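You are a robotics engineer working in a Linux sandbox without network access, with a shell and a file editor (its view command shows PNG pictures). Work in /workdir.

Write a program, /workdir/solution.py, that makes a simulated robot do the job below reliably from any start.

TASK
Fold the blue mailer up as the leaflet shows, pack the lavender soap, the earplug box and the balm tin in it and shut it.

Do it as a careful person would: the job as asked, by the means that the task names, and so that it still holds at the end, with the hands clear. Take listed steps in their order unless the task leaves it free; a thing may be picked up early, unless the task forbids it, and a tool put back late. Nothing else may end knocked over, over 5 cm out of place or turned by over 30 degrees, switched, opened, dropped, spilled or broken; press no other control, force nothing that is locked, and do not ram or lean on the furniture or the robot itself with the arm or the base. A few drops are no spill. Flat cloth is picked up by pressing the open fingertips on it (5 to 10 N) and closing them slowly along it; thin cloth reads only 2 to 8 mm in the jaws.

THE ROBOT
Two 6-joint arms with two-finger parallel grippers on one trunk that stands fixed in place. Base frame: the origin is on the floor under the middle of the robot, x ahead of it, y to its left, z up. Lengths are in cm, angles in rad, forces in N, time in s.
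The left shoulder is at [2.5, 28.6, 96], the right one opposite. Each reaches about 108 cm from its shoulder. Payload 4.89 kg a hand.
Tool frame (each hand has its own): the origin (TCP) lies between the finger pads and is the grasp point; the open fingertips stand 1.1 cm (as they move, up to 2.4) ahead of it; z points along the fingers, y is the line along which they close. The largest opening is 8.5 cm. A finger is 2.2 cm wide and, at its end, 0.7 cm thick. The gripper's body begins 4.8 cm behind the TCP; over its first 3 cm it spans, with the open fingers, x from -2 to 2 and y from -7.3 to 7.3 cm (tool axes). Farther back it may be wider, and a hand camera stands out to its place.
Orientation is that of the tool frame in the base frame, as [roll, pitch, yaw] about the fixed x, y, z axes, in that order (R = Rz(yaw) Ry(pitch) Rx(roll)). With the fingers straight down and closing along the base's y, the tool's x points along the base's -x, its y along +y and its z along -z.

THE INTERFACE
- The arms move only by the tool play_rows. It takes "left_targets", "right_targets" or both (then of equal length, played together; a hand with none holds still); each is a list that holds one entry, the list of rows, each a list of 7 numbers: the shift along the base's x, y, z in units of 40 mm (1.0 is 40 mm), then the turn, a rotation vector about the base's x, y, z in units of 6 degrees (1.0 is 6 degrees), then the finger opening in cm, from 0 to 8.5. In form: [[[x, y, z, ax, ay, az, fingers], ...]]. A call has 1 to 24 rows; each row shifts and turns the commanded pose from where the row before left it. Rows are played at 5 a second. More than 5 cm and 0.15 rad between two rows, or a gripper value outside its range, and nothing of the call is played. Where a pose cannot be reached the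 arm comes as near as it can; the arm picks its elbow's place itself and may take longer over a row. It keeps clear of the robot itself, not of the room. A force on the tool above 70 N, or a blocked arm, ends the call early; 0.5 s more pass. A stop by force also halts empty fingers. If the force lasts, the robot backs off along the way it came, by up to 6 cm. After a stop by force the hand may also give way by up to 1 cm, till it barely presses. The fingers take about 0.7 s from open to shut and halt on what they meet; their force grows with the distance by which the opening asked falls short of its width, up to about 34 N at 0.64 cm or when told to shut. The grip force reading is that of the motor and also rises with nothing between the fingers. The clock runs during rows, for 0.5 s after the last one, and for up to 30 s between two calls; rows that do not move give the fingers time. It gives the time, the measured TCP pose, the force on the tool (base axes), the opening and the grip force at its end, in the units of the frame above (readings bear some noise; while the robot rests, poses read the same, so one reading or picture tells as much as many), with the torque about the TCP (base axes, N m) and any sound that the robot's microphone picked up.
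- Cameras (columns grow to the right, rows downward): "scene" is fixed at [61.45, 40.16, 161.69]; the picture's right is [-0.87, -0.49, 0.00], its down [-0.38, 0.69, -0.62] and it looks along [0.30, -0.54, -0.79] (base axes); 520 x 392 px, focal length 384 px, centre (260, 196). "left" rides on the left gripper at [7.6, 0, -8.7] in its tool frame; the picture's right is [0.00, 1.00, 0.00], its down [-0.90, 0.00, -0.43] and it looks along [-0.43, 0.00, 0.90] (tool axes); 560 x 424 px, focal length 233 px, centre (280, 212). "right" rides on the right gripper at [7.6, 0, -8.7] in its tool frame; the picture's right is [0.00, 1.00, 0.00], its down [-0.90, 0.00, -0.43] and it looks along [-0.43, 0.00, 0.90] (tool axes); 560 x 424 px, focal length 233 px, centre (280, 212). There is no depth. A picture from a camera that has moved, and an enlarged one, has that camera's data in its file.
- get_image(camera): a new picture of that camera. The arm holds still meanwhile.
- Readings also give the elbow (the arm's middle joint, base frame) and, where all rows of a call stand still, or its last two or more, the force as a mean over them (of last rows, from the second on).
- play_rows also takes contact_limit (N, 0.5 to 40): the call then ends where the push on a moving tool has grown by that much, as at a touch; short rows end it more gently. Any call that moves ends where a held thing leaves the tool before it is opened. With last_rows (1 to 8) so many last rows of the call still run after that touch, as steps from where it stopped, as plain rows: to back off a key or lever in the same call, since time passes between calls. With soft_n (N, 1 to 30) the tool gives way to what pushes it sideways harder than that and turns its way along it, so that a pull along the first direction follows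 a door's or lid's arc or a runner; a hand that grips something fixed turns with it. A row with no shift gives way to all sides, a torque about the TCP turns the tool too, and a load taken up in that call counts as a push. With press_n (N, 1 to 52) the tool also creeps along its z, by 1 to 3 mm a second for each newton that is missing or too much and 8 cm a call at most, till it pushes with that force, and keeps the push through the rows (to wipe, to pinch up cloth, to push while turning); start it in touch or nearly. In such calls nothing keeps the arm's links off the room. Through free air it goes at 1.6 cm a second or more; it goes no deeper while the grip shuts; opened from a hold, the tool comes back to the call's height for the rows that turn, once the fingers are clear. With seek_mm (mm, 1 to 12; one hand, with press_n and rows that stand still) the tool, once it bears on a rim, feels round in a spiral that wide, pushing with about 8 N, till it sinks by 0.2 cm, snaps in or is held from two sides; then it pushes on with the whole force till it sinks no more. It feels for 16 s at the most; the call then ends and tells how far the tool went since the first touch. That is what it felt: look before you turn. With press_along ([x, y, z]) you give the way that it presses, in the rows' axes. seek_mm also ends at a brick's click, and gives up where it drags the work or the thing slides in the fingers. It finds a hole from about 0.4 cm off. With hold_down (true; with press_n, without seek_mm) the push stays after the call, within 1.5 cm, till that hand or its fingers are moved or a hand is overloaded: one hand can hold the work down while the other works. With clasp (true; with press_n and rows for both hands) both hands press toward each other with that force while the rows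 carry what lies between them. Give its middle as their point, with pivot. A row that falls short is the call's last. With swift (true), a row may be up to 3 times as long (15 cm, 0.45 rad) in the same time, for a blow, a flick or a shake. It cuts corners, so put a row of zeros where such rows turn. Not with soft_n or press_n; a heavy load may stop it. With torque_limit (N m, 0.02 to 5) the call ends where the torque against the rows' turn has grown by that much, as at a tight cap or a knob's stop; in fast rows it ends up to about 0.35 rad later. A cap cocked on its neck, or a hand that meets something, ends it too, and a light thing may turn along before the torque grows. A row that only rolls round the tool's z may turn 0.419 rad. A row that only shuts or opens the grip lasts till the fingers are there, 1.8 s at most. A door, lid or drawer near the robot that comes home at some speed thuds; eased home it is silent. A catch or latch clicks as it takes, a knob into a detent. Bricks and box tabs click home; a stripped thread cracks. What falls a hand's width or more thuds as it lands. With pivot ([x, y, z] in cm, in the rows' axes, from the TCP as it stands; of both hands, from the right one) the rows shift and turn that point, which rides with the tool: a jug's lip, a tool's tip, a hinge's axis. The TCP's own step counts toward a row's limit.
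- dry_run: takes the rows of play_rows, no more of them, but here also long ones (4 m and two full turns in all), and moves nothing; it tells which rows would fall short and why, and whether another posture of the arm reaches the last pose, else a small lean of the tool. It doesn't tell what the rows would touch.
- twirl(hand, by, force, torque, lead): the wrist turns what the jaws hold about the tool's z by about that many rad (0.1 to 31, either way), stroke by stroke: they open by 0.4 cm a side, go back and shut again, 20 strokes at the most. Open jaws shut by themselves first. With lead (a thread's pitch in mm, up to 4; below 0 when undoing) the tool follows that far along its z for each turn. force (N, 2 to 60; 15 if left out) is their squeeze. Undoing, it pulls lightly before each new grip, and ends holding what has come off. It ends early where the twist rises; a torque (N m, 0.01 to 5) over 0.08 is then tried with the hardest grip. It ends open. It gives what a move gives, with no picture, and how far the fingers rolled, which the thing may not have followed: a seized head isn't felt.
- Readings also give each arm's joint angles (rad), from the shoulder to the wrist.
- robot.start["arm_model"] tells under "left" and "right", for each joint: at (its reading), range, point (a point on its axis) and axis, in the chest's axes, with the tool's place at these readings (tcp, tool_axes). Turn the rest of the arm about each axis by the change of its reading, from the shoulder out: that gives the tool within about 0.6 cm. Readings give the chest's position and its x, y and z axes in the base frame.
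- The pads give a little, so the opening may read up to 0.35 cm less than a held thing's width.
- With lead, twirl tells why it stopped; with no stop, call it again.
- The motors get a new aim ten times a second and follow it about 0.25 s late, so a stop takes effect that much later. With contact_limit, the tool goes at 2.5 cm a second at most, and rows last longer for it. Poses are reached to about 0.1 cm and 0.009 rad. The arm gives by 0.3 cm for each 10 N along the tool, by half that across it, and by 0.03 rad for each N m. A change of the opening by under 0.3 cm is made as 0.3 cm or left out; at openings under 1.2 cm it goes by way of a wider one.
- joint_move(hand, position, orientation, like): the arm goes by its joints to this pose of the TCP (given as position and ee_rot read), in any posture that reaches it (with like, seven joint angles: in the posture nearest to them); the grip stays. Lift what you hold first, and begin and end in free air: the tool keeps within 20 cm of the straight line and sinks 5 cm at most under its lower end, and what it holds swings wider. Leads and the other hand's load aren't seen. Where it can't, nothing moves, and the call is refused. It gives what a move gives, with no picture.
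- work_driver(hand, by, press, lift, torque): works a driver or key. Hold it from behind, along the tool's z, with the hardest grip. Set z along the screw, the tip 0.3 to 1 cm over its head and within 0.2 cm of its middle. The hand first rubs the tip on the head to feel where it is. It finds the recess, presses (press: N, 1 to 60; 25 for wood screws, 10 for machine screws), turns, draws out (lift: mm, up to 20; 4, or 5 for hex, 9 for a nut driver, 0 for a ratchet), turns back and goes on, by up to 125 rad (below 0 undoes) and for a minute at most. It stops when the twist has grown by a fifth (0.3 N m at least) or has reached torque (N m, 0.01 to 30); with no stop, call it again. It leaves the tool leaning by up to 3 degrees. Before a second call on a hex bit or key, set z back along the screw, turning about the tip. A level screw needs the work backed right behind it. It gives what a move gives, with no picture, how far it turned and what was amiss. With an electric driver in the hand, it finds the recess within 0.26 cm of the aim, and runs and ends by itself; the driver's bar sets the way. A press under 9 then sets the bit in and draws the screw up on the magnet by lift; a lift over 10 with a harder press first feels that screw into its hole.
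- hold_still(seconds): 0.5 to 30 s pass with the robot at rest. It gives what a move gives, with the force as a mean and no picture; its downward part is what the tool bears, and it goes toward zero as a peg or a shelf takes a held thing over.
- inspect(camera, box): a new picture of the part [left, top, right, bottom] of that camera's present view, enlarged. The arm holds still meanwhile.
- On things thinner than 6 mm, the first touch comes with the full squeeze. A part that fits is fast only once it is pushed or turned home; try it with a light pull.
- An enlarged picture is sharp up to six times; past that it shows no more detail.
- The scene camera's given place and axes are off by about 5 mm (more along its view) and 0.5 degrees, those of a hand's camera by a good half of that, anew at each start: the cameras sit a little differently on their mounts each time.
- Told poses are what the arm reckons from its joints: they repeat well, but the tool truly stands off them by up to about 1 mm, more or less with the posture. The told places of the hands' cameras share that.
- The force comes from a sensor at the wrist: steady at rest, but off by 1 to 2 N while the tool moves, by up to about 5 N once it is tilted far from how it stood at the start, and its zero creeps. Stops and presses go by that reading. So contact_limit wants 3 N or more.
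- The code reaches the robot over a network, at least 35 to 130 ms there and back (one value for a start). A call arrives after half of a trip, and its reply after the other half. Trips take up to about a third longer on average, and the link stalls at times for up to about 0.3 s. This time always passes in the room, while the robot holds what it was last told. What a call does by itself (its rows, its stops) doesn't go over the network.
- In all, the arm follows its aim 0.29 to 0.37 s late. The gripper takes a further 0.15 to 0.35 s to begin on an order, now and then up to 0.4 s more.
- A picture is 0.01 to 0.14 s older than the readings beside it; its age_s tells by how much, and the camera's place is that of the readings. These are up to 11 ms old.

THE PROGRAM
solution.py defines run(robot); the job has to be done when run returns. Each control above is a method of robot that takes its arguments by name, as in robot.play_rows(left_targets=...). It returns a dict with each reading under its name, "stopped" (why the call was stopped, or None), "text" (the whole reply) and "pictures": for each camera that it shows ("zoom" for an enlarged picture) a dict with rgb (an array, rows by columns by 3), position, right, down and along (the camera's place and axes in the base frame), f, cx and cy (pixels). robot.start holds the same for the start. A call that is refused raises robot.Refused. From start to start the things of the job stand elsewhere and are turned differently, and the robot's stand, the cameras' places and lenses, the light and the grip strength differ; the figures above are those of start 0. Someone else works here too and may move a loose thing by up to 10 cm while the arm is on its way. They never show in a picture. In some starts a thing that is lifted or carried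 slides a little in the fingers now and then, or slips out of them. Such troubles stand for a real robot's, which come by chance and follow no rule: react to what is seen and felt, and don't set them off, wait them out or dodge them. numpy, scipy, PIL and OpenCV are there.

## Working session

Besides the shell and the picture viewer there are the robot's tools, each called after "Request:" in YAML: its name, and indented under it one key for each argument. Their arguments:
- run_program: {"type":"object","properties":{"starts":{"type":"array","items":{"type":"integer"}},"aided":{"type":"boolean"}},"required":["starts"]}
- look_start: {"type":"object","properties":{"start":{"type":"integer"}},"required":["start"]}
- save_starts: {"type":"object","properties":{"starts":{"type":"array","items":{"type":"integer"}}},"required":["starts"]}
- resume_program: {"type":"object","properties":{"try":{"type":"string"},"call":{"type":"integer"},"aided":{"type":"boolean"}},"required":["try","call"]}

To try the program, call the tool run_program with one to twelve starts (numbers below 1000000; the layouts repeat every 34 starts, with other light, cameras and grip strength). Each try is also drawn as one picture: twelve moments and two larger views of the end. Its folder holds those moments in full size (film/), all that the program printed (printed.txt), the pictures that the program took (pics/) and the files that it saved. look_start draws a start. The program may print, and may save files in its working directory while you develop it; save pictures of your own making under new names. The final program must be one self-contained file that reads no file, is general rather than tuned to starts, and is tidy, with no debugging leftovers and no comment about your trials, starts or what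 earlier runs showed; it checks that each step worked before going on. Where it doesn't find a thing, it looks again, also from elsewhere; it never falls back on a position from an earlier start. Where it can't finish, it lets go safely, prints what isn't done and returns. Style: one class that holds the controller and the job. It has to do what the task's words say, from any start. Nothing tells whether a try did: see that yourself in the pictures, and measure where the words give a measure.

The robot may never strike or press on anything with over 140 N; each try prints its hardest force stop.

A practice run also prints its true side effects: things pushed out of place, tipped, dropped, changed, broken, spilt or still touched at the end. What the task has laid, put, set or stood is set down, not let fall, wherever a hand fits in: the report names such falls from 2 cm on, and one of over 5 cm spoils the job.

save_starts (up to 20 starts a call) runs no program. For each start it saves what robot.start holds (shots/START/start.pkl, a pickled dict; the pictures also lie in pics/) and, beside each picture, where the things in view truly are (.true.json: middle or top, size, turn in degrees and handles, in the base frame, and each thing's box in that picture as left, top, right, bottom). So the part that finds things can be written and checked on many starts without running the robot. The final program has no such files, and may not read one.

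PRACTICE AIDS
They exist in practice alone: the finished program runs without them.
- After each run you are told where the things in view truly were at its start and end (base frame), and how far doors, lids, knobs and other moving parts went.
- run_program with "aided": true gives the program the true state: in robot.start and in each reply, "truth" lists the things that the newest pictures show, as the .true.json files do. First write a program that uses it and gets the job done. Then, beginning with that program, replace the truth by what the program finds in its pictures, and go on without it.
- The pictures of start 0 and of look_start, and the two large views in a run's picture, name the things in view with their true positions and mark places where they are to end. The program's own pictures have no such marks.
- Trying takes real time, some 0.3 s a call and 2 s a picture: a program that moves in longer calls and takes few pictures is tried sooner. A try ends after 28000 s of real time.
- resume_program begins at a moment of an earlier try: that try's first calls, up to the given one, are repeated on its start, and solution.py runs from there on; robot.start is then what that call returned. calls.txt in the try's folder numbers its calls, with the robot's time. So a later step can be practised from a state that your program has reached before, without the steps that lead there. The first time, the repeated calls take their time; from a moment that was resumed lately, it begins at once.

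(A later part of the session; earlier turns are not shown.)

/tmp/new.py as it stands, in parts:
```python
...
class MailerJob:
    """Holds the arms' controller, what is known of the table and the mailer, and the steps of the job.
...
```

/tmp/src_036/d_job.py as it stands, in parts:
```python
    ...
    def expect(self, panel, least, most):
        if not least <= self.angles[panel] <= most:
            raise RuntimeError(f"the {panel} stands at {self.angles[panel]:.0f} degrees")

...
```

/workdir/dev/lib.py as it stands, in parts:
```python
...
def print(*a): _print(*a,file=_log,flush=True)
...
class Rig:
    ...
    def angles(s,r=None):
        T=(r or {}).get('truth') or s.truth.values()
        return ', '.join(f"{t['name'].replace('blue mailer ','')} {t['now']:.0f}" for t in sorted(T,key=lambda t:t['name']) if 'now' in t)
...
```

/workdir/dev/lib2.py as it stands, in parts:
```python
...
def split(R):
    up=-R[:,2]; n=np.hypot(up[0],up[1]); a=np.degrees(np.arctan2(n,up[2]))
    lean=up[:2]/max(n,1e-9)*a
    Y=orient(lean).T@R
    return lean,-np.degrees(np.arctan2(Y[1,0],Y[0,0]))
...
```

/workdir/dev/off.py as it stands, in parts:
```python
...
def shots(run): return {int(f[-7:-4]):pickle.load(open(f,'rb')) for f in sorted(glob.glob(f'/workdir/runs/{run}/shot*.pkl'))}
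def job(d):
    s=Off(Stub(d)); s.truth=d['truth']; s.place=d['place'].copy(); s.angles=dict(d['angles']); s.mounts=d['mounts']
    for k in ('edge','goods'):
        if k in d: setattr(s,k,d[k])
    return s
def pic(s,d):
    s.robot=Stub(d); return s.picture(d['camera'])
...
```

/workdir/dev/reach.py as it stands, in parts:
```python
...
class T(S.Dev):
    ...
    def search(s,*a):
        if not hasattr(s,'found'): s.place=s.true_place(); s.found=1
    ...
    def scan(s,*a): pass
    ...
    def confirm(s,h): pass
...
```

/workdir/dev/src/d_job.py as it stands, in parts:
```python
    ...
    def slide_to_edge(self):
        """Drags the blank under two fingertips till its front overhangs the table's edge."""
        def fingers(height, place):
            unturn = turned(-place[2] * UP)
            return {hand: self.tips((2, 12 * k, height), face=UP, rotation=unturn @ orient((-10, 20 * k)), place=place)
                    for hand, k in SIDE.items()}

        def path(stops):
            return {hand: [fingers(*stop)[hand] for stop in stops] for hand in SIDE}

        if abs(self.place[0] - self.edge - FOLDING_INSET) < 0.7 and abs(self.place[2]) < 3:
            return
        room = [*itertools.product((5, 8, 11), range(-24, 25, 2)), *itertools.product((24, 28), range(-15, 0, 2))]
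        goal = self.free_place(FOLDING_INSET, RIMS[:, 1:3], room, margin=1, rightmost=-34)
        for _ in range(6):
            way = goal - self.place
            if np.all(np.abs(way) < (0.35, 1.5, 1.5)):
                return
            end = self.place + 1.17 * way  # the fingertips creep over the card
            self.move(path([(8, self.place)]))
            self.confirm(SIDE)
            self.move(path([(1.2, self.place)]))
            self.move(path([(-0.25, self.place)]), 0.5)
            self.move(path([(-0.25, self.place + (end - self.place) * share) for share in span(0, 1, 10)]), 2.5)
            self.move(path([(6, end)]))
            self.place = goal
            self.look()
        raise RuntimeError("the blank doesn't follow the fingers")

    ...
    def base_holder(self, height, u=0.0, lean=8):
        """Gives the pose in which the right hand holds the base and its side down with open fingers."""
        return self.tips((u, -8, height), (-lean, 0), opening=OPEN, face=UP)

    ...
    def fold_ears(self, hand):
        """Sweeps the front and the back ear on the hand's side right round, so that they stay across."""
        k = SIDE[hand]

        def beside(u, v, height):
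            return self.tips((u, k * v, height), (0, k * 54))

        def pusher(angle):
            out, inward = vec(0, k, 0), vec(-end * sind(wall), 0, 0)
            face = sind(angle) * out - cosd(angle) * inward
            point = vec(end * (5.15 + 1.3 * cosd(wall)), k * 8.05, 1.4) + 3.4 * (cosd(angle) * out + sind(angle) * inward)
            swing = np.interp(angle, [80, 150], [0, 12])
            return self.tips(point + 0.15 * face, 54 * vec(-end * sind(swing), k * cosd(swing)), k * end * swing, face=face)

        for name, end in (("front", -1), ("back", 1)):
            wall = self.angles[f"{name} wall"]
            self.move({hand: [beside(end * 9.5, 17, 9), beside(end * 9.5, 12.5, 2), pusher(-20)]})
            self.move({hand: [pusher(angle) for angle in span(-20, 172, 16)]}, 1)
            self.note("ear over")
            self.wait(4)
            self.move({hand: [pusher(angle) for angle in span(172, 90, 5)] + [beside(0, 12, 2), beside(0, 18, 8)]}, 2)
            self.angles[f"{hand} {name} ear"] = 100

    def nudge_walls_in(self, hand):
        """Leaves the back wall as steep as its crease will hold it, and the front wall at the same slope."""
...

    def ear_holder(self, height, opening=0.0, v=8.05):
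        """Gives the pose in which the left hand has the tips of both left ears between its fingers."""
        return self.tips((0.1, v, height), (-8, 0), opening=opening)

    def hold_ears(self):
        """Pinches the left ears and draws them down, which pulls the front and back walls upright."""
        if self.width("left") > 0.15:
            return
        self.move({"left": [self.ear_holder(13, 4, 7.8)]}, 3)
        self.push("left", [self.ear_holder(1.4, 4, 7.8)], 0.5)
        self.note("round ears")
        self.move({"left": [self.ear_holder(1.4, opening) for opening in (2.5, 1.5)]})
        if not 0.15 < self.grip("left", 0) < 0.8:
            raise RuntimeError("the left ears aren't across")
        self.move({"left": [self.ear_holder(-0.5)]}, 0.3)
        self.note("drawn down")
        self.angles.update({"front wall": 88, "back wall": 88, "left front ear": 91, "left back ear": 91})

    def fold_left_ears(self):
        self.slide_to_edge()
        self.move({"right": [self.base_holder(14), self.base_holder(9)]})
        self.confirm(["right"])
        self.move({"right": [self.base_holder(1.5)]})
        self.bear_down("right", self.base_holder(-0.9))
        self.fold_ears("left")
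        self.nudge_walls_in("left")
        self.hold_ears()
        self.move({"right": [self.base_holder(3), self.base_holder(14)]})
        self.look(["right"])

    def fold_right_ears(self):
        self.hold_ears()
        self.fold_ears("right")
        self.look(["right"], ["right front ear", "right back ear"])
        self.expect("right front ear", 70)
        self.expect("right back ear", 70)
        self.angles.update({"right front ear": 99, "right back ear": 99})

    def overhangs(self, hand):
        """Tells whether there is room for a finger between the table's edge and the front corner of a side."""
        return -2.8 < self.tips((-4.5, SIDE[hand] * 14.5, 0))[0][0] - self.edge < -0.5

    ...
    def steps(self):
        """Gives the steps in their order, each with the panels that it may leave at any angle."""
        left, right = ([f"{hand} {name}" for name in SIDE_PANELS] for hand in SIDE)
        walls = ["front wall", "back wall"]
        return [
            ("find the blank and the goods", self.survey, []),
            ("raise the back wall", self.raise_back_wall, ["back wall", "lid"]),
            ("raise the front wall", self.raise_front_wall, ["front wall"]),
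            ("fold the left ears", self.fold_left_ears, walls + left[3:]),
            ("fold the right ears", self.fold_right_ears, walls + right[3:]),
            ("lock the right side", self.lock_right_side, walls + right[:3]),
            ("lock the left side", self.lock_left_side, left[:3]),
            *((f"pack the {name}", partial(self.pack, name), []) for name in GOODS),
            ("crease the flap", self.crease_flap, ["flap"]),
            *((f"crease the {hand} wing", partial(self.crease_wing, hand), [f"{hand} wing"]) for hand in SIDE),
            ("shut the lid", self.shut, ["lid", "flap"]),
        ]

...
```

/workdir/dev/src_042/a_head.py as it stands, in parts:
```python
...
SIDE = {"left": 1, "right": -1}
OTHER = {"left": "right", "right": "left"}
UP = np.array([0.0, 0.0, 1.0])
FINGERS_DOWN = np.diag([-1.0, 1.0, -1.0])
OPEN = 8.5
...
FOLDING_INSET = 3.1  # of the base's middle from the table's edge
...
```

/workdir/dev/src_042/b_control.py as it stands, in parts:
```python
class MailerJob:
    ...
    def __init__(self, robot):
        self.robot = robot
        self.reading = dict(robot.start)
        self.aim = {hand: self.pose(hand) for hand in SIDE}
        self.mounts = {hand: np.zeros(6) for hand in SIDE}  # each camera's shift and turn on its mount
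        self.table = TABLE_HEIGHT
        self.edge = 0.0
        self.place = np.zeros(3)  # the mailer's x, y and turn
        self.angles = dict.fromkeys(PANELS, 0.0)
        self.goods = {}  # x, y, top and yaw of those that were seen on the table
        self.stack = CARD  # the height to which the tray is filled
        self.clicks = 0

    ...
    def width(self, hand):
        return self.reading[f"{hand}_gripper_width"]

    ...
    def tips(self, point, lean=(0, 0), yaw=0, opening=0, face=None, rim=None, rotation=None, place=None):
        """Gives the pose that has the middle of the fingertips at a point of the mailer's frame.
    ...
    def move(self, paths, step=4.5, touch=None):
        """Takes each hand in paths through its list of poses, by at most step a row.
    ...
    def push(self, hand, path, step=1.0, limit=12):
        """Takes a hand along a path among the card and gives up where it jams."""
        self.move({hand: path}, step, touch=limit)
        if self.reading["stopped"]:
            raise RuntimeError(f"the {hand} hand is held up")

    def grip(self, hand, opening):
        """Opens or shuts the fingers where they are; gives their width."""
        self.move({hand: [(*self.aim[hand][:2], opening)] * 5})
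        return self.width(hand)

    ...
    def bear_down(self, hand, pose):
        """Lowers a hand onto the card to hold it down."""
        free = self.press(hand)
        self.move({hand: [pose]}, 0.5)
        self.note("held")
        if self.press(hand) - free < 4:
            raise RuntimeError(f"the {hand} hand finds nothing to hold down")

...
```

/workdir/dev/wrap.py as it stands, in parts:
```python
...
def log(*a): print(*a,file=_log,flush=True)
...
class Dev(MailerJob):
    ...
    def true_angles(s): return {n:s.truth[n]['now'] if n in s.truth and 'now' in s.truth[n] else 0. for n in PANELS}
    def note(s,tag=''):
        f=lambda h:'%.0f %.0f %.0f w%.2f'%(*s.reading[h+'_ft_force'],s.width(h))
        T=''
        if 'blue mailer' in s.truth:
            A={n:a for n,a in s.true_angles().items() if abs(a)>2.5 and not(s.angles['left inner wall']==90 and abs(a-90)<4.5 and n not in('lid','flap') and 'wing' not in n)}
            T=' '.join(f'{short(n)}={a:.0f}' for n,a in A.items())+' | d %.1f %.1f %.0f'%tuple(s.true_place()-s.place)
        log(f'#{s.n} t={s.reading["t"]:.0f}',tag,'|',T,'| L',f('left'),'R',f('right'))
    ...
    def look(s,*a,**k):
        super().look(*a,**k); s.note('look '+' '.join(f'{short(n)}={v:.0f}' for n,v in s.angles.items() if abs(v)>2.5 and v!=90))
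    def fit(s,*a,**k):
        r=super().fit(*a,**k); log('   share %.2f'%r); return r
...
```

View /workdir/view/a.png

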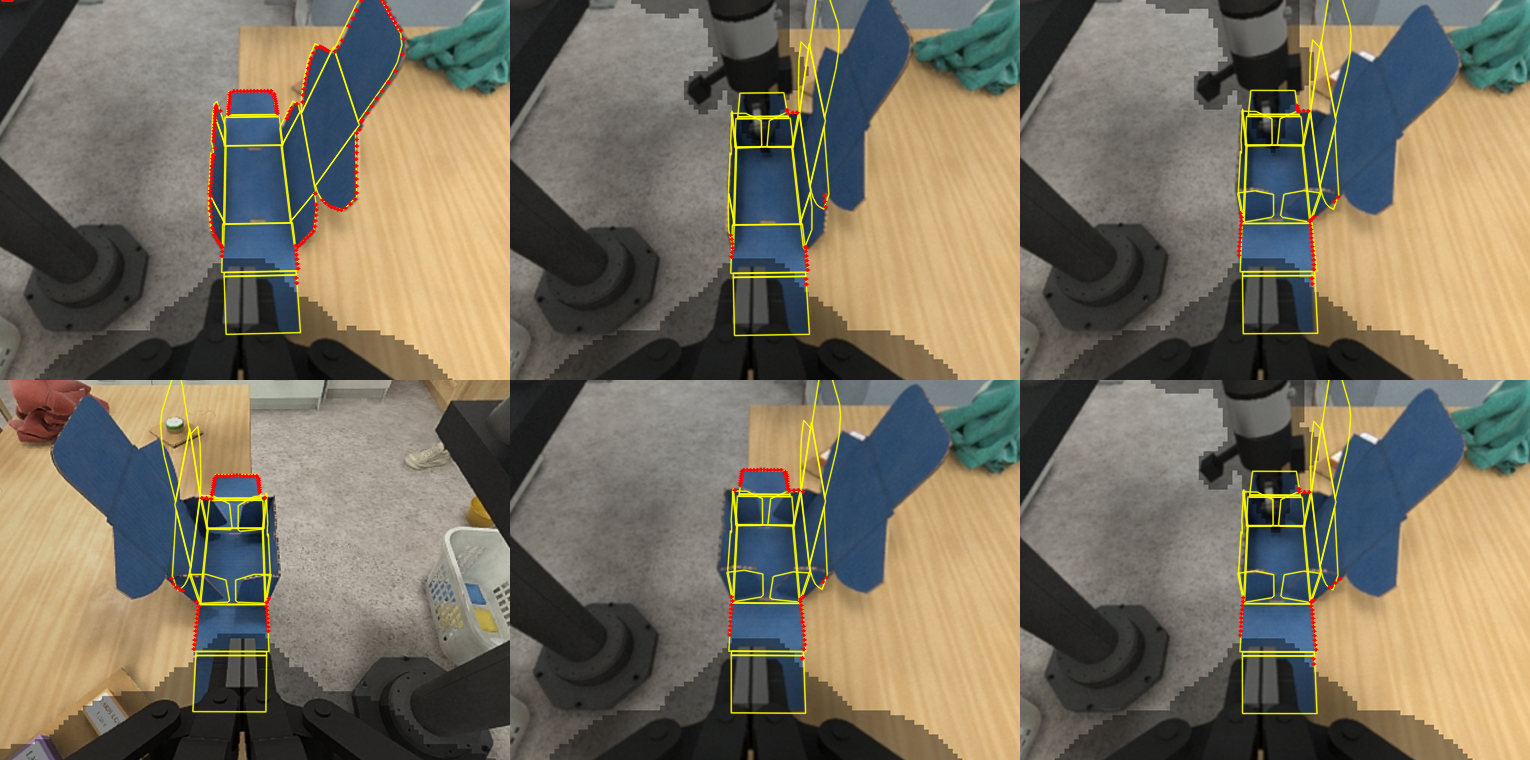

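```bash
cd /workdir && for d in runs/042_* runs/041_*; do echo $d $(grep -h "round ears" $d/log.txt | head -1 | cut -d'|' -f2,3) '->' $(grep -h "drawn down" $d/log.txt | head -1| cut -d'|' -f2,3,4); done; for d in runs/044*; do echo $d $(grep -h "look FW" $d/log.txt | head -1 | cut -d'|' -f1); done
cat > /tmp/w.py <<'E'
import sys; sys.path.insert(0,'/workdir/dev')
from off import *
import re
for run in [os.path.basename(r) for r in sorted(glob.glob('/workdir/runs/04[24]*'))]:
    D=shots(run); L=open(f'/workdir/runs/{run}/log.txt').read()
    k=int(re.search(r'== fold_right_ears  #(\d+)',L)[1]); d=D[k]; s=job(d); p0=s.place.copy(); P=[pic(s,d)]
    lo=['front wall','back wall']
    for n in lo: s.scan(P,n)
    sh=S.MailerJob.fit(s,P,lo)
    print(run,k,'%.2f'%sh,[round(s.angles[n],1) for n in lo],[round(s.true_angles()[n],1) for n in lo] if s.truth else '',s.place-p0)
E
python3 /tmp/w.py
```

```text
runs/042_start0 FW=74 BW=75 LFE=97 LBE=96 | d 0.1 -0.1 -0 -> FW=86 BW=88 LFE=93 LBE=93 | d 0.1 -0.1 -0 | L -8 2 16 w0.31 R -4 -1 24 w8.57
runs/042_start25 FW=74 BW=76 LFE=98 LBE=92 | d 0.2 0.1 -0 -> FW=76 BW=77 LFE=91 LBE=90 | d 0.2 0.1 -0 | L -11 1 39 w0.31 R -1 0 19 w8.56
runs/042_start3 FW=76 BW=75 LFE=95 LBE=96 | d -0.1 0.0 -0 -> FW=90 BW=88 LFE=91 LBE=91 | d -0.1 0.0 -0 | L -6 2 17 w0.32 R -4 -0 26 w8.61
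runs/042_start45 FW=74 BW=75 LFE=94 LBE=94 | d 0.0 -0.1 -1 -> FW=89 BW=89 LFE=89 LBE=89 | d 0.0 -0.1 -1 | L -1 2 14 w0.32 R -1 0 21 w8.57
runs/042_start63 FW=74 BW=75 LFE=98 LBE=94 | d 0.0 -0.1 0 -> FW=88 BW=89 LFE=90 LBE=90 | d 0.0 -0.1 0 | L -5 0 15 w0.28 R -3 0 26 w8.56
runs/042_start9 FW=76 BW=76 LFE=96 LBE=95 | d 0.1 -0.1 0 -> FW=90 BW=89 LFE=89 LBE=89 | d 0.2 -0.1 0 | L -2 1 17 w0.33 R -4 -1 26 w8.55
runs/041_start11 FW=76 BW=75 LFE=96 LBE=96 | d 0.0 -0.0 0 -> FW=89 BW=88 LFE=89 LBE=89 | d 0.0 -0.0 0 | L -4 1 15 w0.33 R -3 -1 24 w8.58
runs/041_start15 FW=75 BW=76 LFE=96 LBE=97 | d 0.1 0.0 0 -> FW=89 BW=89 LFE=90 LBE=90 | d 0.1 0.0 0 | L -6 0 15 w0.32 R -4 -0 26 w8.57
runs/041_start29 FW=76 BW=76 LFE=97 LBE=96 | d 0.1 0.1 -0 -> FW=90 BW=89 LFE=89 LBE=89 | d 0.1 0.1 -0 | L -6 4 18 w0.32 R -2 0 31 w8.60
runs/041_start7 FW=76 BW=75 LFE=96 LBE=97 | d 0.0 0.0 -0 -> FW=90 BW=88 LFE=91 LBE=91 | d 0.0 0.0 -0 | L -6 4 17 w0.32 R -2 0 24 w8.61
runs/044_start205 #62 t=112 look FW=80 BW=73
runs/044_start206 #52 t=99 look FW=79 BW=73
runs/044_start209 #72 t=125 look FW=79 BW=73
runs/044_start210 #72 t=128 look FW=79 BW=75
runs/044_start212 #52 t=99 look FW=80 BW=73
runs/044_start216 #72 t=122 look FW=80 BW=73 L=3
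042_start0 87 0.85 [np.float64(90.0), np.float64(86.2)] [86.2, 87.8] [ 0.13 -0.21  0.12]
042_start25 87 0.85 [np.float64(90.0), np.float64(88.1)] [86.6, 89.6] [ 0.19 -0.22  0.12]
042_start3 87 0.95 [np.float64(95.0), np.float64(87.1)] [90.4, 88.5] [ 0.01  0.02 -0.01]
042_start45 97 0.92 [np.float64(117.7), np.float64(87.7)] [89.7, 89.5] [ 0.09 -0.05 -0.4 ]
042_start63 97 0.90 [np.float64(95.0), np.float64(86.0)] [88.6, 89.4] [-0.38 -0.47  0.17]
042_start9 87 0.93 [np.float64(95.0), np.float64(87.9)] [90.4, 89.4] [ 0.   -0.1  -0.07]
044_start205 87 0.94 [np.float64(95.0), np.float64(88.5)]  [-0.08 -0.31 -0.3 ]
044_start206 77 0.84 [np.float64(90.0), np.float64(87.2)]  [ 0.11 -0.05 -0.16]
044_start209 97 0.95 [np.float64(100.0), np.float64(85.2)]  [ 0.01 -0.05  0.02]
044_start210 97 0.93 [np.float64(95.0), np.float64(88.0)]  [-0.05 -0.18  0.19]
044_start212 77 0.94 [np.float64(90.0), np.float64(84.2)]  [-0.24 -0.15  0.28]
044_start216 97 0.97 [np.float64(95.0), np.float64(70.2)]  [-0.38 -0.08  0.16]
```

```bash
cd /workdir && cat > /tmp/pad.py <<'E'
import numpy as np,cv2
def ear(th,end):
    o=np.array([(5.45,8.05),(12.6,8.05),(12.5,10.3),(11.1,12.75),(5.9,12.75),(5.5,12.4)])-(5.15,8.05)
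    c,s=np.cos(np.radians(th)),np.sin(np.radians(th))
    return np.float32(np.c_[end*(5.15+o[:,0]*c-o[:,1]*s),0.15+o[:,0]*s+o[:,1]*c])
def pad(u,z,l,L=3.7):
    b=np.array([np.sin(np.radians(l)),np.cos(np.radians(l))]); w=np.array([b[1],-b[0]])*1.1
    return np.float32([(u,z)+w,(u,z)+w+L*b,(u,z)-w+L*b,(u,z)-w])
for l in (0,-8,-15,-20,-25,-30,-35):
  for z in (1.4,1.7,2.0):
    ok=[u for u in np.arange(-2,3,0.02) if all(cv2.intersectConvexConvex(pad(u,z,l),ear(75,e))[0]>0.01 for e in(1,-1))]
    print(l,z,'lowest %.2f'%(pad(0,z,l)[:,1].min()),'u from %.2f to %.2f  (%.2f)'%(ok[0],ok[-1],ok[-1]-ok[0]) if ok else None)
E
python3 /tmp/pad.py
```

```text
0 1.4 lowest 1.40 u from -0.22 to 0.22  (0.44)
0 1.7 lowest 1.70 u from -0.22 to 0.22  (0.44)
0 2.0 lowest 2.00 u from -0.22 to 0.22  (0.44)
-8 1.4 lowest 1.25 u from -0.14 to 0.34  (0.48)
-8 1.7 lowest 1.55 u from -0.18 to 0.30  (0.48)
-8 2.0 lowest 1.85 u from -0.18 to 0.26  (0.44)
-15 1.4 lowest 1.12 u from -0.08 to 0.50  (0.58)
-15 1.7 lowest 1.42 u from -0.16 to 0.42  (0.58)
-15 2.0 lowest 1.72 u from -0.10 to 0.34  (0.44)
-20 1.4 lowest 1.02 u from -0.06 to 0.80  (0.86)
-20 1.7 lowest 1.32 u from -0.12 to 0.72  (0.84)
-20 2.0 lowest 1.62 u from -0.04 to 0.64  (0.68)
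-25 1.4 lowest 0.94 u from -0.04 to 1.10  (1.14)
-25 1.7 lowest 1.24 u from -0.06 to 1.02  (1.08)
-25 2.0 lowest 1.54 u from 0.02 to 0.94  (0.92)
-30 1.4 lowest 0.85 u from 0.00 to 1.38  (1.38)
-30 1.7 lowest 1.15 u from 0.00 to 1.30  (1.30)
-30 2.0 lowest 1.45 u from 0.08 to 1.22  (1.14)
-35 1.4 lowest 0.77 u from 0.04 to 1.66  (1.62)
-35 1.7 lowest 1.07 u from 0.08 to 1.58  (1.50)
-35 2.0 lowest 1.37 u from 0.16 to 1.50  (1.34)
```

```bash
cd /workdir && python3 - <<'E'
p='dev/src/d_job.py'; s=open(p).read()
s=s.replace("""        if abs(self.place[0] - self.edge - FOLDING_INSET) < 0.7 and abs(self.place[2]) < 3:
            return
""","""        if abs(self.place[0] - self.edge - FOLDING_INSET) + abs(self.place[2]) / 4 < 0.8:
            return
""")
s=s.replace("if np.all(np.abs(way) < (0.35, 1.5, 1.5)):","if np.all(np.abs(way) < (0.3, 1.5, 1.2)):")
old=s[s.index("    def ear_holder("):s.index("    def overhangs(")]
new='''    def ear_holder(self, height, opening=0.0, v=8.05):
        """Gives the pose in which the left hand has the tips of both left ears between its fingers."""
        return self.tips((self.ear_gap, v, height), (-8, 0), opening=opening)

    def pinch_ears(self):
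        """Pinches the left ears and draws them down, which pulls the front and back walls upright."""
        self.move({"left": [self.ear_holder(13, 4, 7.8)]}, 3)
        self.push("left", [self.ear_holder(1.4, 4, 7.8)], 0.5)
        self.note("round ears")
        self.move({"left": [self.ear_holder(1.4, opening) for opening in (2.5, 1.5)]})
        if not 0.15 < self.grip("left", 0) < 0.8:
            raise RuntimeError("the left ears aren't across")
        self.move({"left": [self.ear_holder(-0.5)]}, 0.3)
        self.note("drawn down")
        self.angles.update({"front wall": 88, "back wall": 88, "left front ear": 91, "left back ear": 91})

    def check_upright(self):
        """Makes sure that the pinch has both ears; the next one aims more toward an ear that it has missed."""
        self.look(["right"], list(ENDS))
        for wall, end in ENDS.items():
            if self.angles[wall] < 81.5:
                self.ear_gap += 0.2 * end
                raise RuntimeError(f"the {wall} isn't drawn upright")
        self.angles.update(dict.fromkeys(ENDS, 88))

    def hold_ears(self):
        if self.width("left") < 0.15:
            self.pinch_ears()
            self.check_upright()

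    def fold_left_ears(self):
        self.slide_to_edge()
        self.move({"right": [self.base_holder(14), self.base_holder(9)]})
        self.confirm(["right"])
        self.move({"right": [self.base_holder(1.5)]})
        self.bear_down("right", self.base_holder(-0.9))
        self.fold_ears("left")
        self.nudge_walls_in("left")
        self.pinch_ears()
        self.move({"right": [self.base_holder(3), self.base_holder(14)]})
        self.check_upright()

    def fold_right_ears(self):
        self.hold_ears()
        self.fold_ears("right")
        self.look(["right"], ["right front ear", "right back ear"])
        self.expect("right front ear", 70)
        self.expect("right back ear", 70)
        self.angles.update({"right front ear": 99, "right back ear": 99})

'''
s=s.replace(old,new)
s=s.replace('''        for name, end in (("front", -1), ("back", 1)):
            wall = self.angles[f"{name} wall"]
''','''        for name, end in ENDS.items():
            wall, ear = self.angles[name], f"{hand} {name.split()[0]} ear"
            if self.angles[ear] > 80:
                continue
''')
s=s.replace('''            self.angles[f"{hand} {name} ear"] = 100''','''            self.angles[ear] = 100''')
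s=s.replace('''        walls = ["front wall", "back wall"]
''','''        walls = list(ENDS)
''')
open(p,'w').write(s)
p='dev/src/a_head.py'; s=open(p).read()
s=s.replace('''OTHER = {"left": "right", "right": "left"}
''','''OTHER = {"left": "right", "right": "left"}
ENDS = {"front wall": -1, "back wall": 1}
''')
open(p,'w').write(s)
p='dev/src/b_control.py'; s=open(p).read()
s=s.replace('''        self.goods = {}''','''        self.ear_gap = 0.15  # the u at which the tips of the ears are pinched
        self.goods = {}''')
open(p,'w').write(s)
E
grep -n "front(angle) for\|back wall\"\] + 3" dev/src/d_job.py; echo 'def run(robot): Dev(robot).go()' | dev/mk2.sh
```

```text
184:        self.move({hand: [front(angle) for angle in (62, 70, self.angles["back wall"] + 3)]}, 1)
```

Request:
run_program:
  starts: [212,216,217,218,220,221]
  aided: true

```text
start 212: the program ran to its end; ended at 672 s after 303 calls; force stops 0; side effects: none; picture: runs/045_start212/film.png
truly, at the start (base frame, cm): blue mailer middle [71.5, -20.1, 74.1], turned -79.0 degrees; lavender soap middle [81.4, 19.5, 75.8], turned 143.0 degrees; blue mailer inside top [71.9, -20.0, 74.3], turned -79.0 degrees; earplug box middle [76.2, 12.4, 75.7], turned 143.0 degrees; balm tin middle [92.5, -50.2, 75.7], turned 2.0 degrees; blue mailer right front ear middle [64.7, -31.8, 74.1], turned to -0.0 degrees (shut 90.0, open 0.0); blue mailer right wall top middle [74.5, -36.2, 74.1], turned to 0.0 degrees (shut 90.0, open 0.0); blue mailer right outer wall middle [73.7, -32.1, 74.1], turned to -0.0 degrees (shut 90.0, open 0.0); blue mailer right inner wall middle [75.3, -40.2, 74.1], turned to 0.0 degrees (shut 90.0, open 0.0); blue mailer front wall middle [62.7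, -21.7, 74.1], turned to -0.0 degrees (shut 90.0, open 0.0); blue mailer right back ear middle [82.1, -28.6, 74.1], turned to -0.0 degrees (shut 90.0, open 0.0); blue mailer left inner wall middle [67.7, 0.0, 74.2], turned to -0.0 degrees (shut 90.0, open 0.0); blue mailer back wall middle [80.4, -18.4, 74.1], turned to -0.0 degrees (shut 90.0, open 0.0); blue mailer left wall top middle [68.5, -4.0, 74.2], turned to 0.0 degrees (shut 90.0, open 0.0); blue mailer left front ear middle [60.9, -11.6, 74.1], turned to -0.0 degrees (shut 90.0, open 0.0); blue mailer right lid wing middle [90.8, -26.7, 74.1], turned to 0.0 degrees (shut 90.0, open 0.0)
truly, at the end (base frame, cm): blue mailer left wall top middle [69.9, -4.3, 81.9], turned to 87.3 degrees (shut 90.0, open 0.0); blue mailer right wall top middle [69.7, -20.3, 81.9], turned to 88.2 degrees (shut 90.0, open 0.0); long cork mat middle [78.9, 16.1, 74.4], turned -127.0 degrees; blue mailer left outer wall middle [69.9, -3.9, 78.0], turned to 89.7 degrees (shut 90.0, open 0.0); blue mailer left lid wing middle [70.0, -5.2, 79.0], turned to 92.3 degrees (shut 90.0, open 0.0); blue mailer right outer wall middle [69.7, -20.6, 78.0], turned to 89.7 degrees (shut 90.0, open 0.0); blue mailer left inner wall middle [69.8, -4.6, 78.1], turned to 92.1 degrees (shut 90.0, open 0.0); blue mailer right lid wing middle [69.9, -19.4, 79.0], turned to 91.7 degrees (shut 90.0, open 0.0); blue mailer right inner wall middle [69.7, -19.9, 78.1], turned to 91.3 degrees (shut 90.0, open 0.0); blue mailer lid middle [69.8, -12.3, 81.8], turned to 89.7 degrees (shut 90.0, open 0.0); blue mailer front wall middle [64.6, -12.2, 78.0], turned to 89.3 degrees (shut 90.0, open 0.0); blue mailer back wall middle [74.9, -12.3, 78.0],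 turned to 91.0 degrees (shut 90.0, open 0.0); small cork mat middle [92.5, -50.2, 74.4], turned 92.0 degrees
truly, parts that move: blue mailer right front ear turns from 90 (shut) to 0 (open) degrees: -0 at the start, -0.3 to 172 on the way, 89.8 at the end; blue mailer right wall top turns from 90 (shut) to 0 (open) degrees: 0 at the start, 0 to 99 on the way, 88.2 at the end; blue mailer right outer wall turns from 90 (shut) to 0 (open) degrees: -0 at the start, -0 to 90.4 on the way, 89.7 at the end; blue mailer right inner wall turns from 90 (shut) to 0 (open) degrees: 0 at the start, 0 to 109.6 on the way, 91.3 at the end; blue mailer front wall turns from 90 (shut) to 0 (open) degrees: -0 at the start, -6.8 to 134.3 on the way, 89.3 at the end; blue mailer right back ear turns from 90 (shut) to 0 (open) degrees: -0 at the start, -1.2 to 169.8 on the way, 89.8 at the end; blue mailer left inner wall turns from 90 (shut) to 0 (open) degrees: -0 at the start, -0 to 108.7 on the way, 92.1 at the end; blue mailer back wall turns from 90 (shut) to 0 (open) degrees: -0 at the start, -0.8 to 135 on the way, 91 at the end
The mailer is folded, packed and shut.

start 216: the program ran to its end; ended at 671 s after 321 calls; force stops 0; side effects: none; picture: runs/045_start216/film.png
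truly, at the start (base frame, cm): blue mailer middle [74.0, -15.3, 74.1], turned -60.0 degrees; lavender soap middle [86.0, 18.9, 75.8], turned 135.0 degrees; blue mailer inside top [74.3, -15.1, 74.3], turned -60.0 degrees; earplug box middle [79.8, 12.7, 75.7], turned 135.0 degrees; balm tin middle [80.2, -53.5, 75.7], turned 134.0 degrees; blue mailer left inner wall middle [63.9, 2.5, 74.2], turned to -0.0 degrees (shut 90.0, open 0.0); blue mailer left wall top middle [65.9, -1.0, 74.2], turned to 0.0 degrees (shut 90.0, open 0.0); blue mailer left outer wall middle [68.0, -4.7, 74.2], turned to 0.0 degrees (shut 90.0, open 0.0); long cork mat middle [83.1, 15.9, 74.4], turned -135.0 degrees; blue mailer left back ear middle [76.6, -2.0, 74.1], turned to 0.0 degrees (shut 90.0, open 0.0); blue mailer left front ear middle [61.2, -10.7, 74.1], turned to -0.0 degrees (shut 90.0, open 0.0); blue mailer left lid wing middle [84.5, 2.2, 74.1], turned to 0.0 degrees (shut 90.0, open 0.0); blue mailer right front ear middle [71.3, -28.6, 74.1], turned to -0.0 degrees (shut 90.0, open 0.0); blue mailer front wall middle [66.2, -19.7, 74.1], turned to 0.0 degrees (shut 90.0, open 0.0); blue mailer back wall middle [81.8, -10.9, 74.1], turned to -0.0 degrees (shut 90.0, open 0.0); blue mailer right outer wall middle [80.0, -25.9, 74.1], turned to -0.0 degrees (shut 90.0, open 0.0)
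truly, at the end (base frame, cm): blue mailer left wall top middle [69.9, -3.8, 81.9], turned to 86.5 degrees (shut 90.0, open 0.0); blue mailer right wall top middle [69.7, -19.9, 81.9], turned to 81.6 degrees (shut 90.0, open 0.0); blue mailer left outer wall middle [69.9, -3.5, 78.0], turned to 89.7 degrees (shut 90.0, open 0.0); blue mailer left lid wing middle [70.1, -4.7, 79.0], turned to 91.2 degrees (shut 90.0, open 0.0); long cork mat middle [83.1, 15.9, 74.4], turned -135.0 degrees; blue mailer right outer wall middle [69.7, -20.2, 78.0], turned to 89.7 degrees (shut 90.0, open 0.0); blue mailer left inner wall middle [69.9, -4.2, 78.1], turned to 93.0 degrees (shut 90.0, open 0.0); blue mailer right lid wing middle [69.9, -19.0, 79.0], turned to 90.5 degrees (shut 90.0, open 0.0); blue mailer right inner wall middle [69.7, -19.5, 78.2], turned to 97.8 degrees (shut 90.0, open 0.0); small cork mat middle [80.2, -53.5, 74.4], turned -136.0 degrees; blue mailer lid middle [69.9, -11.9, 81.8], turned to 89.4 degrees (shut 90.0, open 0.0); blue mailer front wall middle [64.6, -11.8, 78.0], turned to 89.4 degrees (shut 90.0, open 0.0); blue mailer back wall middle [74.9, -11.9, 78.0], turned to 90.9 degrees (shut 90.0, open 0.0)
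truly, parts that move: blue mailer left inner wall turns from 90 (shut) to 0 (open) degrees: -0 at the start, -0 to 106.9 on the way, 93 at the end; blue mailer left wall top turns from 90 (shut) to 0 (open) degrees: 0 at the start, 0 to 98.8 on the way, 86.5 at the end; blue mailer left outer wall turns from 90 (shut) to 0 (open) degrees: 0 at the start, 0 to 90.3 on the way, 89.7 at the end; blue mailer left back ear turns from 90 (shut) to 0 (open) degrees: 0 at the start, -3.1 to 159.7 on the way, 89.5 at the end; blue mailer left front ear turns from 90 (shut) to 0 (open) degrees: -0 at the start, -0.5 to 170.9 on the way, 89.6 at the end; blue mailer left lid wing turns from 90 (shut) to 0 (open) degrees: 0 at the start, 0 to 160.4 on the way, 91.2 at the end; blue mailer right front ear turns from 90 (shut) to 0 (open) degrees: -0 at the start, -0.5 to 172 on the way, 89.5 at the end; blue mailer front wall turns from 90 (shut) to 0 (open) degrees: 0 at the start, -6.3 to 134.5 on the way, 89.4 at the end
The mailer is folded, packed and shut.

start 217: the program ran to its end; ended at 656 s after 304 calls; force stops 0; side effects: none; picture: runs/045_start217/film.png
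truly, at the start (base frame, cm): blue mailer middle [73.4, 0.0, 74.1], turned -113.0 degrees; lavender soap middle [69.1, 31.4, 75.8], turned -102.0 degrees; blue mailer inside top [73.8, -0.1, 74.3], turned -113.0 degrees; earplug box middle [77.7, 29.6, 75.7], turned -102.0 degrees; balm tin middle [78.0, -41.7, 75.7], turned -164.0 degrees; blue mailer right inner wall middle [65.5, -18.9, 74.1], turned to 0.0 degrees (shut 90.0, open 0.0); blue mailer right wall top middle [67.1, -15.1, 74.1], turned to 0.0 degrees (shut 90.0, open 0.0); long cork mat middle [73.2, 30.5, 74.4], turned -12.0 degrees; blue mailer right outer wall middle [68.7, -11.2, 74.1], turned to -0.0 degrees (shut 90.0, open 0.0); blue mailer right front ear middle [61.3, -6.0, 74.1], turned to -0.0 degrees (shut 90.0, open 0.0); blue mailer right back ear middle [77.6, -12.9, 74.1], turned to -0.0 degrees (shut 90.0, open 0.0); blue mailer left front ear middle [69.2, 12.9, 74.1], turned to -0.0 degrees (shut 90.0, open 0.0); small cork mat middle [78.0, -41.7, 74.4], turned -74.0 degrees; blue mailer right lid wing middle [85.9, -16.1, 74.1], turned to 0.0 degrees (shut 90.0, open 0.0); blue mailer left inner wall middle [81.3, 18.9, 74.2], turned to -0.0 degrees (shut 90.0, open 0.0); blue mailer left wall top middle [79.8, 15.1, 74.2], turned to 0.0 degrees (shut 90.0, open 0.0)
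truly, at the end (base frame, cm): blue mailer left wall top middle [64.9, 4.3, 81.9], turned to 87.4 degrees (shut 90.0, open 0.0); blue mailer right wall top middle [64.9, -11.8, 81.9], turned to 86.4 degrees (shut 90.0, open 0.0); long cork mat middle [73.2, 30.5, 74.4], turned -12.0 degrees; blue mailer left outer wall middle [64.9, 4.6, 78.0], turned to 89.7 degrees (shut 90.0, open 0.0); blue mailer right outer wall middle [64.9, -12.1, 78.0], turned to 89.7 degrees (shut 90.0, open 0.0); blue mailer left lid wing middle [65.1, 3.4, 79.0], turned to 91.4 degrees (shut 90.0, open 0.0); blue mailer right lid wing middle [65.1, -11.0, 79.0], turned to 90.1 degrees (shut 90.0, open 0.0); blue mailer left inner wall middle [64.9, 3.9, 78.1], turned to 92.0 degrees (shut 90.0, open 0.0); blue mailer right inner wall middle [64.9, -11.4, 78.1], turned to 93.1 degrees (shut 90.0, open 0.0); small cork mat middle [78.0, -41.7, 74.4], turned -74.0 degrees; blue mailer lid middle [64.9, -3.8, 81.8], turned to 89.5 degrees (shut 90.0, open 0.0); blue mailer front wall middle [59.7, -3.7, 78.0], turned to 89.4 degrees (shut 90.0, open 0.0); blue mailer back wall middle [70.0, -3.8, 78.0], turned to 90.9 degrees (shut 90.0, open 0.0)
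truly, parts that move: blue mailer right inner wall turns from 90 (shut) to 0 (open) degrees: 0 at the start, 0 to 104.6 on the way, 93.1 at the end; blue mailer right wall top turns from 90 (shut) to 0 (open) degrees: 0 at the start, 0 to 92.5 on the way, 86.4 at the end; blue mailer right outer wall turns from 90 (shut) to 0 (open) degrees: -0 at the start, -0 to 90.3 on the way, 89.7 at the end; blue mailer right front ear turns from 90 (shut) to 0 (open) degrees: -0 at the start, -0 to 172 on the way, 89.5 at the end; blue mailer right back ear turns from 90 (shut) to 0 (open) degrees: -0 at the start, -2.9 to 172 on the way, 89.5 at the end; blue mailer left front ear turns from 90 (shut) to 0 (open) degrees: -0 at the start, -0 to 167.3 on the way, 89.6 at the end; blue mailer right lid wing turns from 90 (shut) to 0 (open) degrees: 0 at the start, 0 to 158.7 on the way, 90.1 at the end; blue mailer left inner wall turns from 90 (shut) to 0 (open) degrees: -0 at the start, -0 to 108.6 on the way, 92 at the end
The mailer is folded, packed and shut.

start 218: the program ran to its end; ended at 615 s after 285 calls; force stops 0; side effects: none; picture: runs/045_start218/film.png
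truly, at the start (base frame, cm): blue mailer middle [71.0, -6.0, 74.1], turned -93.0 degrees; lavender soap middle [79.7, 28.0, 75.8], turned -24.0 degrees; blue mailer inside top [71.4, -6.0, 74.3], turned -93.0 degrees; earplug box middle [83.2, 36.0, 75.7], turned -24.0 degrees; balm tin middle [81.7, -36.9, 75.7], turned -130.0 degrees; blue mailer right inner wall middle [70.0, -26.5, 74.1], turned to 0.0 degrees (shut 90.0, open 0.0); blue mailer right wall top middle [70.2, -22.4, 74.1], turned to 0.0 degrees (shut 90.0, open 0.0); small cork mat middle [81.7, -36.9, 74.4], turned -40.0 degrees; blue mailer right outer wall middle [70.4, -18.2, 74.1], turned to -0.0 degrees (shut 90.0, open 0.0); blue mailer right front ear middle [61.7, -15.8, 74.1], turned to -0.0 degrees (shut 90.0, open 0.0); blue mailer right back ear middle [79.3, -16.7, 74.1], turned to -0.0 degrees (shut 90.0, open 0.0); blue mailer left inner wall middle [72.0, 14.4, 74.2], turned to -0.0 degrees (shut 90.0, open 0.0); long cork mat middle [81.4, 31.8, 74.4], turned 66.0 degrees; blue mailer left wall top middle [71.8, 10.4, 74.2], turned to 0.0 degrees (shut 90.0, open 0.0); blue mailer right lid wing middle [88.2, -16.9, 74.1], turned to 0.0 degrees (shut 90.0, open 0.0); blue mailer left front ear middle [62.7, 4.7, 74.1], turned to -0.0 degrees (shut 90.0, open 0.0)
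truly, at the end (base frame, cm): blue mailer right wall top middle [64.6, -12.0, 81.9], turned to 85.1 degrees (shut 90.0, open 0.0); blue mailer left wall top middle [64.8, 4.0, 81.9], turned to 87.2 degrees (shut 90.0, open 0.0); blue mailer right outer wall middle [64.6, -12.4, 78.0], turned to 89.7 degrees (shut 90.0, open 0.0); blue mailer left outer wall middle [64.8, 4.3, 78.0], turned to 89.7 degrees (shut 90.0, open 0.0); blue mailer right lid wing middle [64.8, -11.1, 78.9], turned to 91.6 degrees (shut 90.0, open 0.0); blue mailer left lid wing middle [65.0, 3.1, 78.9], turned to 91.3 degrees (shut 90.0, open 0.0); blue mailer right inner wall middle [64.6, -11.7, 78.1], turned to 94.3 degrees (shut 90.0, open 0.0); blue mailer left inner wall middle [64.8, 3.6, 78.1], turned to 92.2 degrees (shut 90.0, open 0.0); small cork mat middle [81.7, -36.9, 74.4], turned -40.0 degrees; long cork mat middle [81.4, 31.8, 74.4], turned 66.0 degrees; blue mailer lid middle [64.7, -4.0, 81.8], turned to 90.0 degrees (shut 90.0, open 0.0); blue mailer front wall middle [59.5, -4.0, 78.0], turned to 89.4 degrees (shut 90.0, open 0.0); blue mailer back wall middle [69.8, -4.1, 78.0], turned to 90.9 degrees (shut 90.0, open 0.0)
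truly, parts that move: blue mailer right inner wall turns from 90 (shut) to 0 (open) degrees: 0 at the start, 0 to 110.1 on the way, 94.3 at the end; blue mailer right wall top turns from 90 (shut) to 0 (open) degrees: 0 at the start, 0 to 98.7 on the way, 85.1 at the end; blue mailer right outer wall turns from 90 (shut) to 0 (open) degrees: -0 at the start, -0 to 90.4 on the way, 89.7 at the end; blue mailer right front ear turns from 90 (shut) to 0 (open) degrees: -0 at the start, -0 to 172 on the way, 89.5 at the end; blue mailer right back ear turns from 90 (shut) to 0 (open) degrees: -0 at the start, -2.8 to 168.4 on the way, 89.5 at the end; blue mailer left inner wall turns from 90 (shut) to 0 (open) degrees: -0 at the start, -0 to 110.4 on the way, 92.2 at the end; blue mailer left wall top turns from 90 (shut) to 0 (open) degrees: 0 at the start, 0 to 99.3 on the way, 87.2 at the end; blue mailer right lid wing turns from 90 (shut) to 0 (open) degrees: 0 at the start, 0 to 160.8 on the way, 91.6 at the end
The mailer is folded, packed and shut.

start 220: the program ran to its end; ended at 848 s after 410 calls; force stops 0; side effects: none; picture: runs/045_start220/film.png
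truly, at the start (base frame, cm): blue mailer middle [74.2, -20.5, 74.1], turned -125.0 degrees; lavender soap middle [88.0, 15.3, 75.8], turned -161.0 degrees; blue mailer inside top [74.5, -20.7, 74.3], turned -125.0 degrees; earplug box middle [90.9, 7.0, 75.7], turned -161.0 degrees; balm tin middle [89.6, -55.7, 75.7], turned -76.0 degrees; blue mailer right inner wall middle [62.5, -37.3, 74.1], turned to -0.0 degrees (shut 90.0, open 0.0); blue mailer right wall top middle [64.8, -33.9, 74.1], turned to -0.0 degrees (shut 90.0, open 0.0); blue mailer right outer wall middle [67.2, -30.5, 74.1], turned to -0.0 degrees (shut 90.0, open 0.0); blue mailer right back ear middle [75.6, -34.0, 74.1], turned to -0.0 degrees (shut 90.0, open 0.0); blue mailer right lid wing middle [83.0, -38.8, 74.1], turned to 0.0 degrees (shut 90.0, open 0.0); blue mailer right front ear middle [61.0, -23.9, 74.1], turned to -0.0 degrees (shut 90.0, open 0.0); blue mailer back wall middle [81.6, -25.6, 74.1], turned to -0.0 degrees (shut 90.0, open 0.0); small cork mat middle [89.6, -55.7, 74.4], turned 14.0 degrees; blue mailer lid middle [88.8, -30.7, 74.1], turned to -0.0 degrees (shut 90.0, open 0.0); blue mailer front wall middle [66.8, -15.4, 74.1], turned to 0.0 degrees (shut 90.0, open 0.0); blue mailer tuck flap middle [95.8, -35.5, 74.1], turned to -0.0 degrees (shut 90.0, open 0.0)
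truly, at the end (base frame, cm): blue mailer middle [73.5, -17.1, 74.1], turned -85.0 degrees; lavender soap middle [73.8, -17.1, 75.2], turned -175.0 degrees; blue mailer inside top [73.9, -17.1, 74.3], turned -85.0 degrees; balm tin middle [73.3, -16.5, 78.6], turned -70.0 degrees; blue mailer right wall top middle [74.2, -25.1, 81.9], turned to 87.6 degrees (shut 90.0, open 0.0); blue mailer left wall top middle [72.8, -9.1, 81.9], turned to 86.1 degrees (shut 90.0, open 0.0); blue mailer right lid wing middle [73.5, -24.3, 82.3], turned to 90.3 degrees (shut 90.0, open 0.0); blue mailer left lid wing middle [72.2, -9.9, 82.3], turned to 88.8 degrees (shut 90.0, open 0.0); blue mailer right outer wall middle [74.2, -25.4, 78.0], turned to 89.7 degrees (shut 90.0, open 0.0); blue mailer left outer wall middle [72.7, -8.8, 78.0], turned to 89.7 degrees (shut 90.0, open 0.0); blue mailer tuck flap middle [67.1, -17.7, 86.1], turned to 58.2 degrees (shut 90.0, open 0.0); long cork mat middle [89.4, 11.4, 74.4], turned -71.0 degrees; blue mailer lid middle [74.4, -17.0, 84.7], turned to 54.2 degrees (shut 90.0, open 0.0); small cork mat middle [89.6, -55.7, 74.4], turned 14.0 degrees; blue mailer front wall middle [68.4, -17.6, 78.0], turned to 90.7 degrees (shut 90.0, open 0.0)
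truly, parts that move: blue mailer right inner wall turns from 90 (shut) to 0 (open) degrees: -0 at the start, -0 to 111.3 on the way, 91.9 at the end; blue mailer right wall top turns from 90 (shut) to 0 (open) degrees: -0 at the start, -0 to 98.9 on the way, 87.6 at the end; blue mailer right outer wall turns from 90 (shut) to 0 (open) degrees: -0 at the start, -0 to 90.3 on the way, 89.7 at the end; blue mailer right back ear turns from 90 (shut) to 0 (open) degrees: -0 at the start, -1.8 to 161.9 on the way, 89.5 at the end; blue mailer right lid wing turns from 90 (shut) to 0 (open) degrees: 0 at the start, 0 to 158.8 on the way, 90.3 at the end; blue mailer right front ear turns from 90 (shut) to 0 (open) degrees: -0 at the start, -0 to 172 on the way, 89.5 at the end; blue mailer back wall turns from 90 (shut) to 0 (open) degrees: -0 at the start, -0.8 to 135.4 on the way, 91 at the end; blue mailer lid turns from 90 (shut) to 0 (open) degrees: -0 at the start, -9.9 to 86.9 on the way, 54.2 at the end
Stopped: the lid has sprung back to 45 degrees. Not done: shut the lid.

start 221: the program ran to its end; ended at 658 s after 298 calls; force stops 0; side effects: none; picture: runs/045_start221/film.png
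truly, at the start (base frame, cm): blue mailer middle [74.7, -5.5, 74.1], turned -74.0 degrees; lavender soap middle [82.0, 26.5, 75.8], turned -94.0 degrees; blue mailer inside top [75.1, -5.4, 74.3], turned -74.0 degrees; earplug box middle [90.7, 25.9, 75.7], turned -94.0 degrees; balm tin middle [80.4, -40.2, 75.7], turned -55.0 degrees; blue mailer right front ear middle [68.9, -17.8, 74.1], turned to -0.0 degrees (shut 90.0, open 0.0); blue mailer right inner wall middle [80.2, -25.2, 74.1], turned to 0.0 degrees (shut 90.0, open 0.0); blue mailer right wall top middle [79.1, -21.2, 74.1], turned to 0.0 degrees (shut 90.0, open 0.0); blue mailer right outer wall middle [78.0, -17.2, 74.1], turned to -0.0 degrees (shut 90.0, open 0.0); blue mailer front wall middle [66.0, -7.9, 74.1], turned to 0.0 degrees (shut 90.0, open 0.0); small cork mat middle [80.4, -40.2, 74.4], turned 35.0 degrees; blue mailer left inner wall middle [69.1, 14.2, 74.2], turned to -0.0 degrees (shut 90.0, open 0.0); blue mailer left wall top middle [70.2, 10.3, 74.2], turned to 0.0 degrees (shut 90.0, open 0.0); blue mailer left front ear middle [63.4, 2.0, 74.1], turned to -0.0 degrees (shut 90.0, open 0.0); blue mailer left outer wall middle [71.4, 6.3, 74.2], turned to 0.0 degrees (shut 90.0, open 0.0); blue mailer right back ear middle [86.0, -13.0, 74.1], turned to -0.0 degrees (shut 90.0, open 0.0)
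truly, at the end (base frame, cm): blue mailer left wall top middle [64.9, 4.2, 81.9], turned to 87.3 degrees (shut 90.0, open 0.0); blue mailer right wall top middle [64.8, -11.8, 81.9], turned to 87.5 degrees (shut 90.0, open 0.0); blue mailer left outer wall middle [64.9, 4.6, 78.0], turned to 89.7 degrees (shut 90.0, open 0.0); blue mailer right outer wall middle [64.8, -12.1, 78.0], turned to 89.7 degrees (shut 90.0, open 0.0); blue mailer left lid wing middle [65.1, 3.3, 78.9], turned to 91.8 degrees (shut 90.0, open 0.0); blue mailer right lid wing middle [65.0, -10.9, 78.9], turned to 91.8 degrees (shut 90.0, open 0.0); blue mailer left inner wall middle [64.9, 3.8, 78.1], turned to 92.1 degrees (shut 90.0, open 0.0); blue mailer right inner wall middle [64.8, -11.4, 78.1], turned to 91.9 degrees (shut 90.0, open 0.0); small cork mat middle [80.4, -40.1, 74.4], turned 35.0 degrees; blue mailer lid middle [64.9, -3.8, 81.8], turned to 90.1 degrees (shut 90.0, open 0.0); long cork mat middle [86.1, 26.2, 74.4], turned -4.0 degrees; blue mailer front wall middle [59.7, -3.8, 78.0], turned to 89.5 degrees (shut 90.0, open 0.0); blue mailer back wall middle [69.9, -3.8, 78.0], turned to 90.8 degrees (shut 90.0, open 0.0)
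truly, parts that move: blue mailer right front ear turns from 90 (shut) to 0 (open) degrees: -0 at the start, -2 to 172 on the way, 89.5 at the end; blue mailer right inner wall turns from 90 (shut) to 0 (open) degrees: 0 at the start, 0 to 109.5 on the way, 91.9 at the end; blue mailer right wall top turns from 90 (shut) to 0 (open) degrees: 0 at the start, 0 to 99 on the way, 87.5 at the end; blue mailer right outer wall turns from 90 (shut) to 0 (open) degrees: -0 at the start, -0 to 90.4 on the way, 89.7 at the end; blue mailer front wall turns from 90 (shut) to 0 (open) degrees: 0 at the start, -7 to 135.5 on the way, 89.5 at the end; blue mailer left inner wall turns from 90 (shut) to 0 (open) degrees: -0 at the start, -0 to 108.2 on the way, 92.1 at the end; blue mailer left wall top turns from 90 (shut) to 0 (open) degrees: 0 at the start, 0 to 99.7 on the way, 87.3 at the end; blue mailer left front ear turns from 90 (shut) to 0 (open) degrees: -0 at the start, -2 to 163.4 on the way, 89.5 at the end
The mailer is folded, packed and shut.
```

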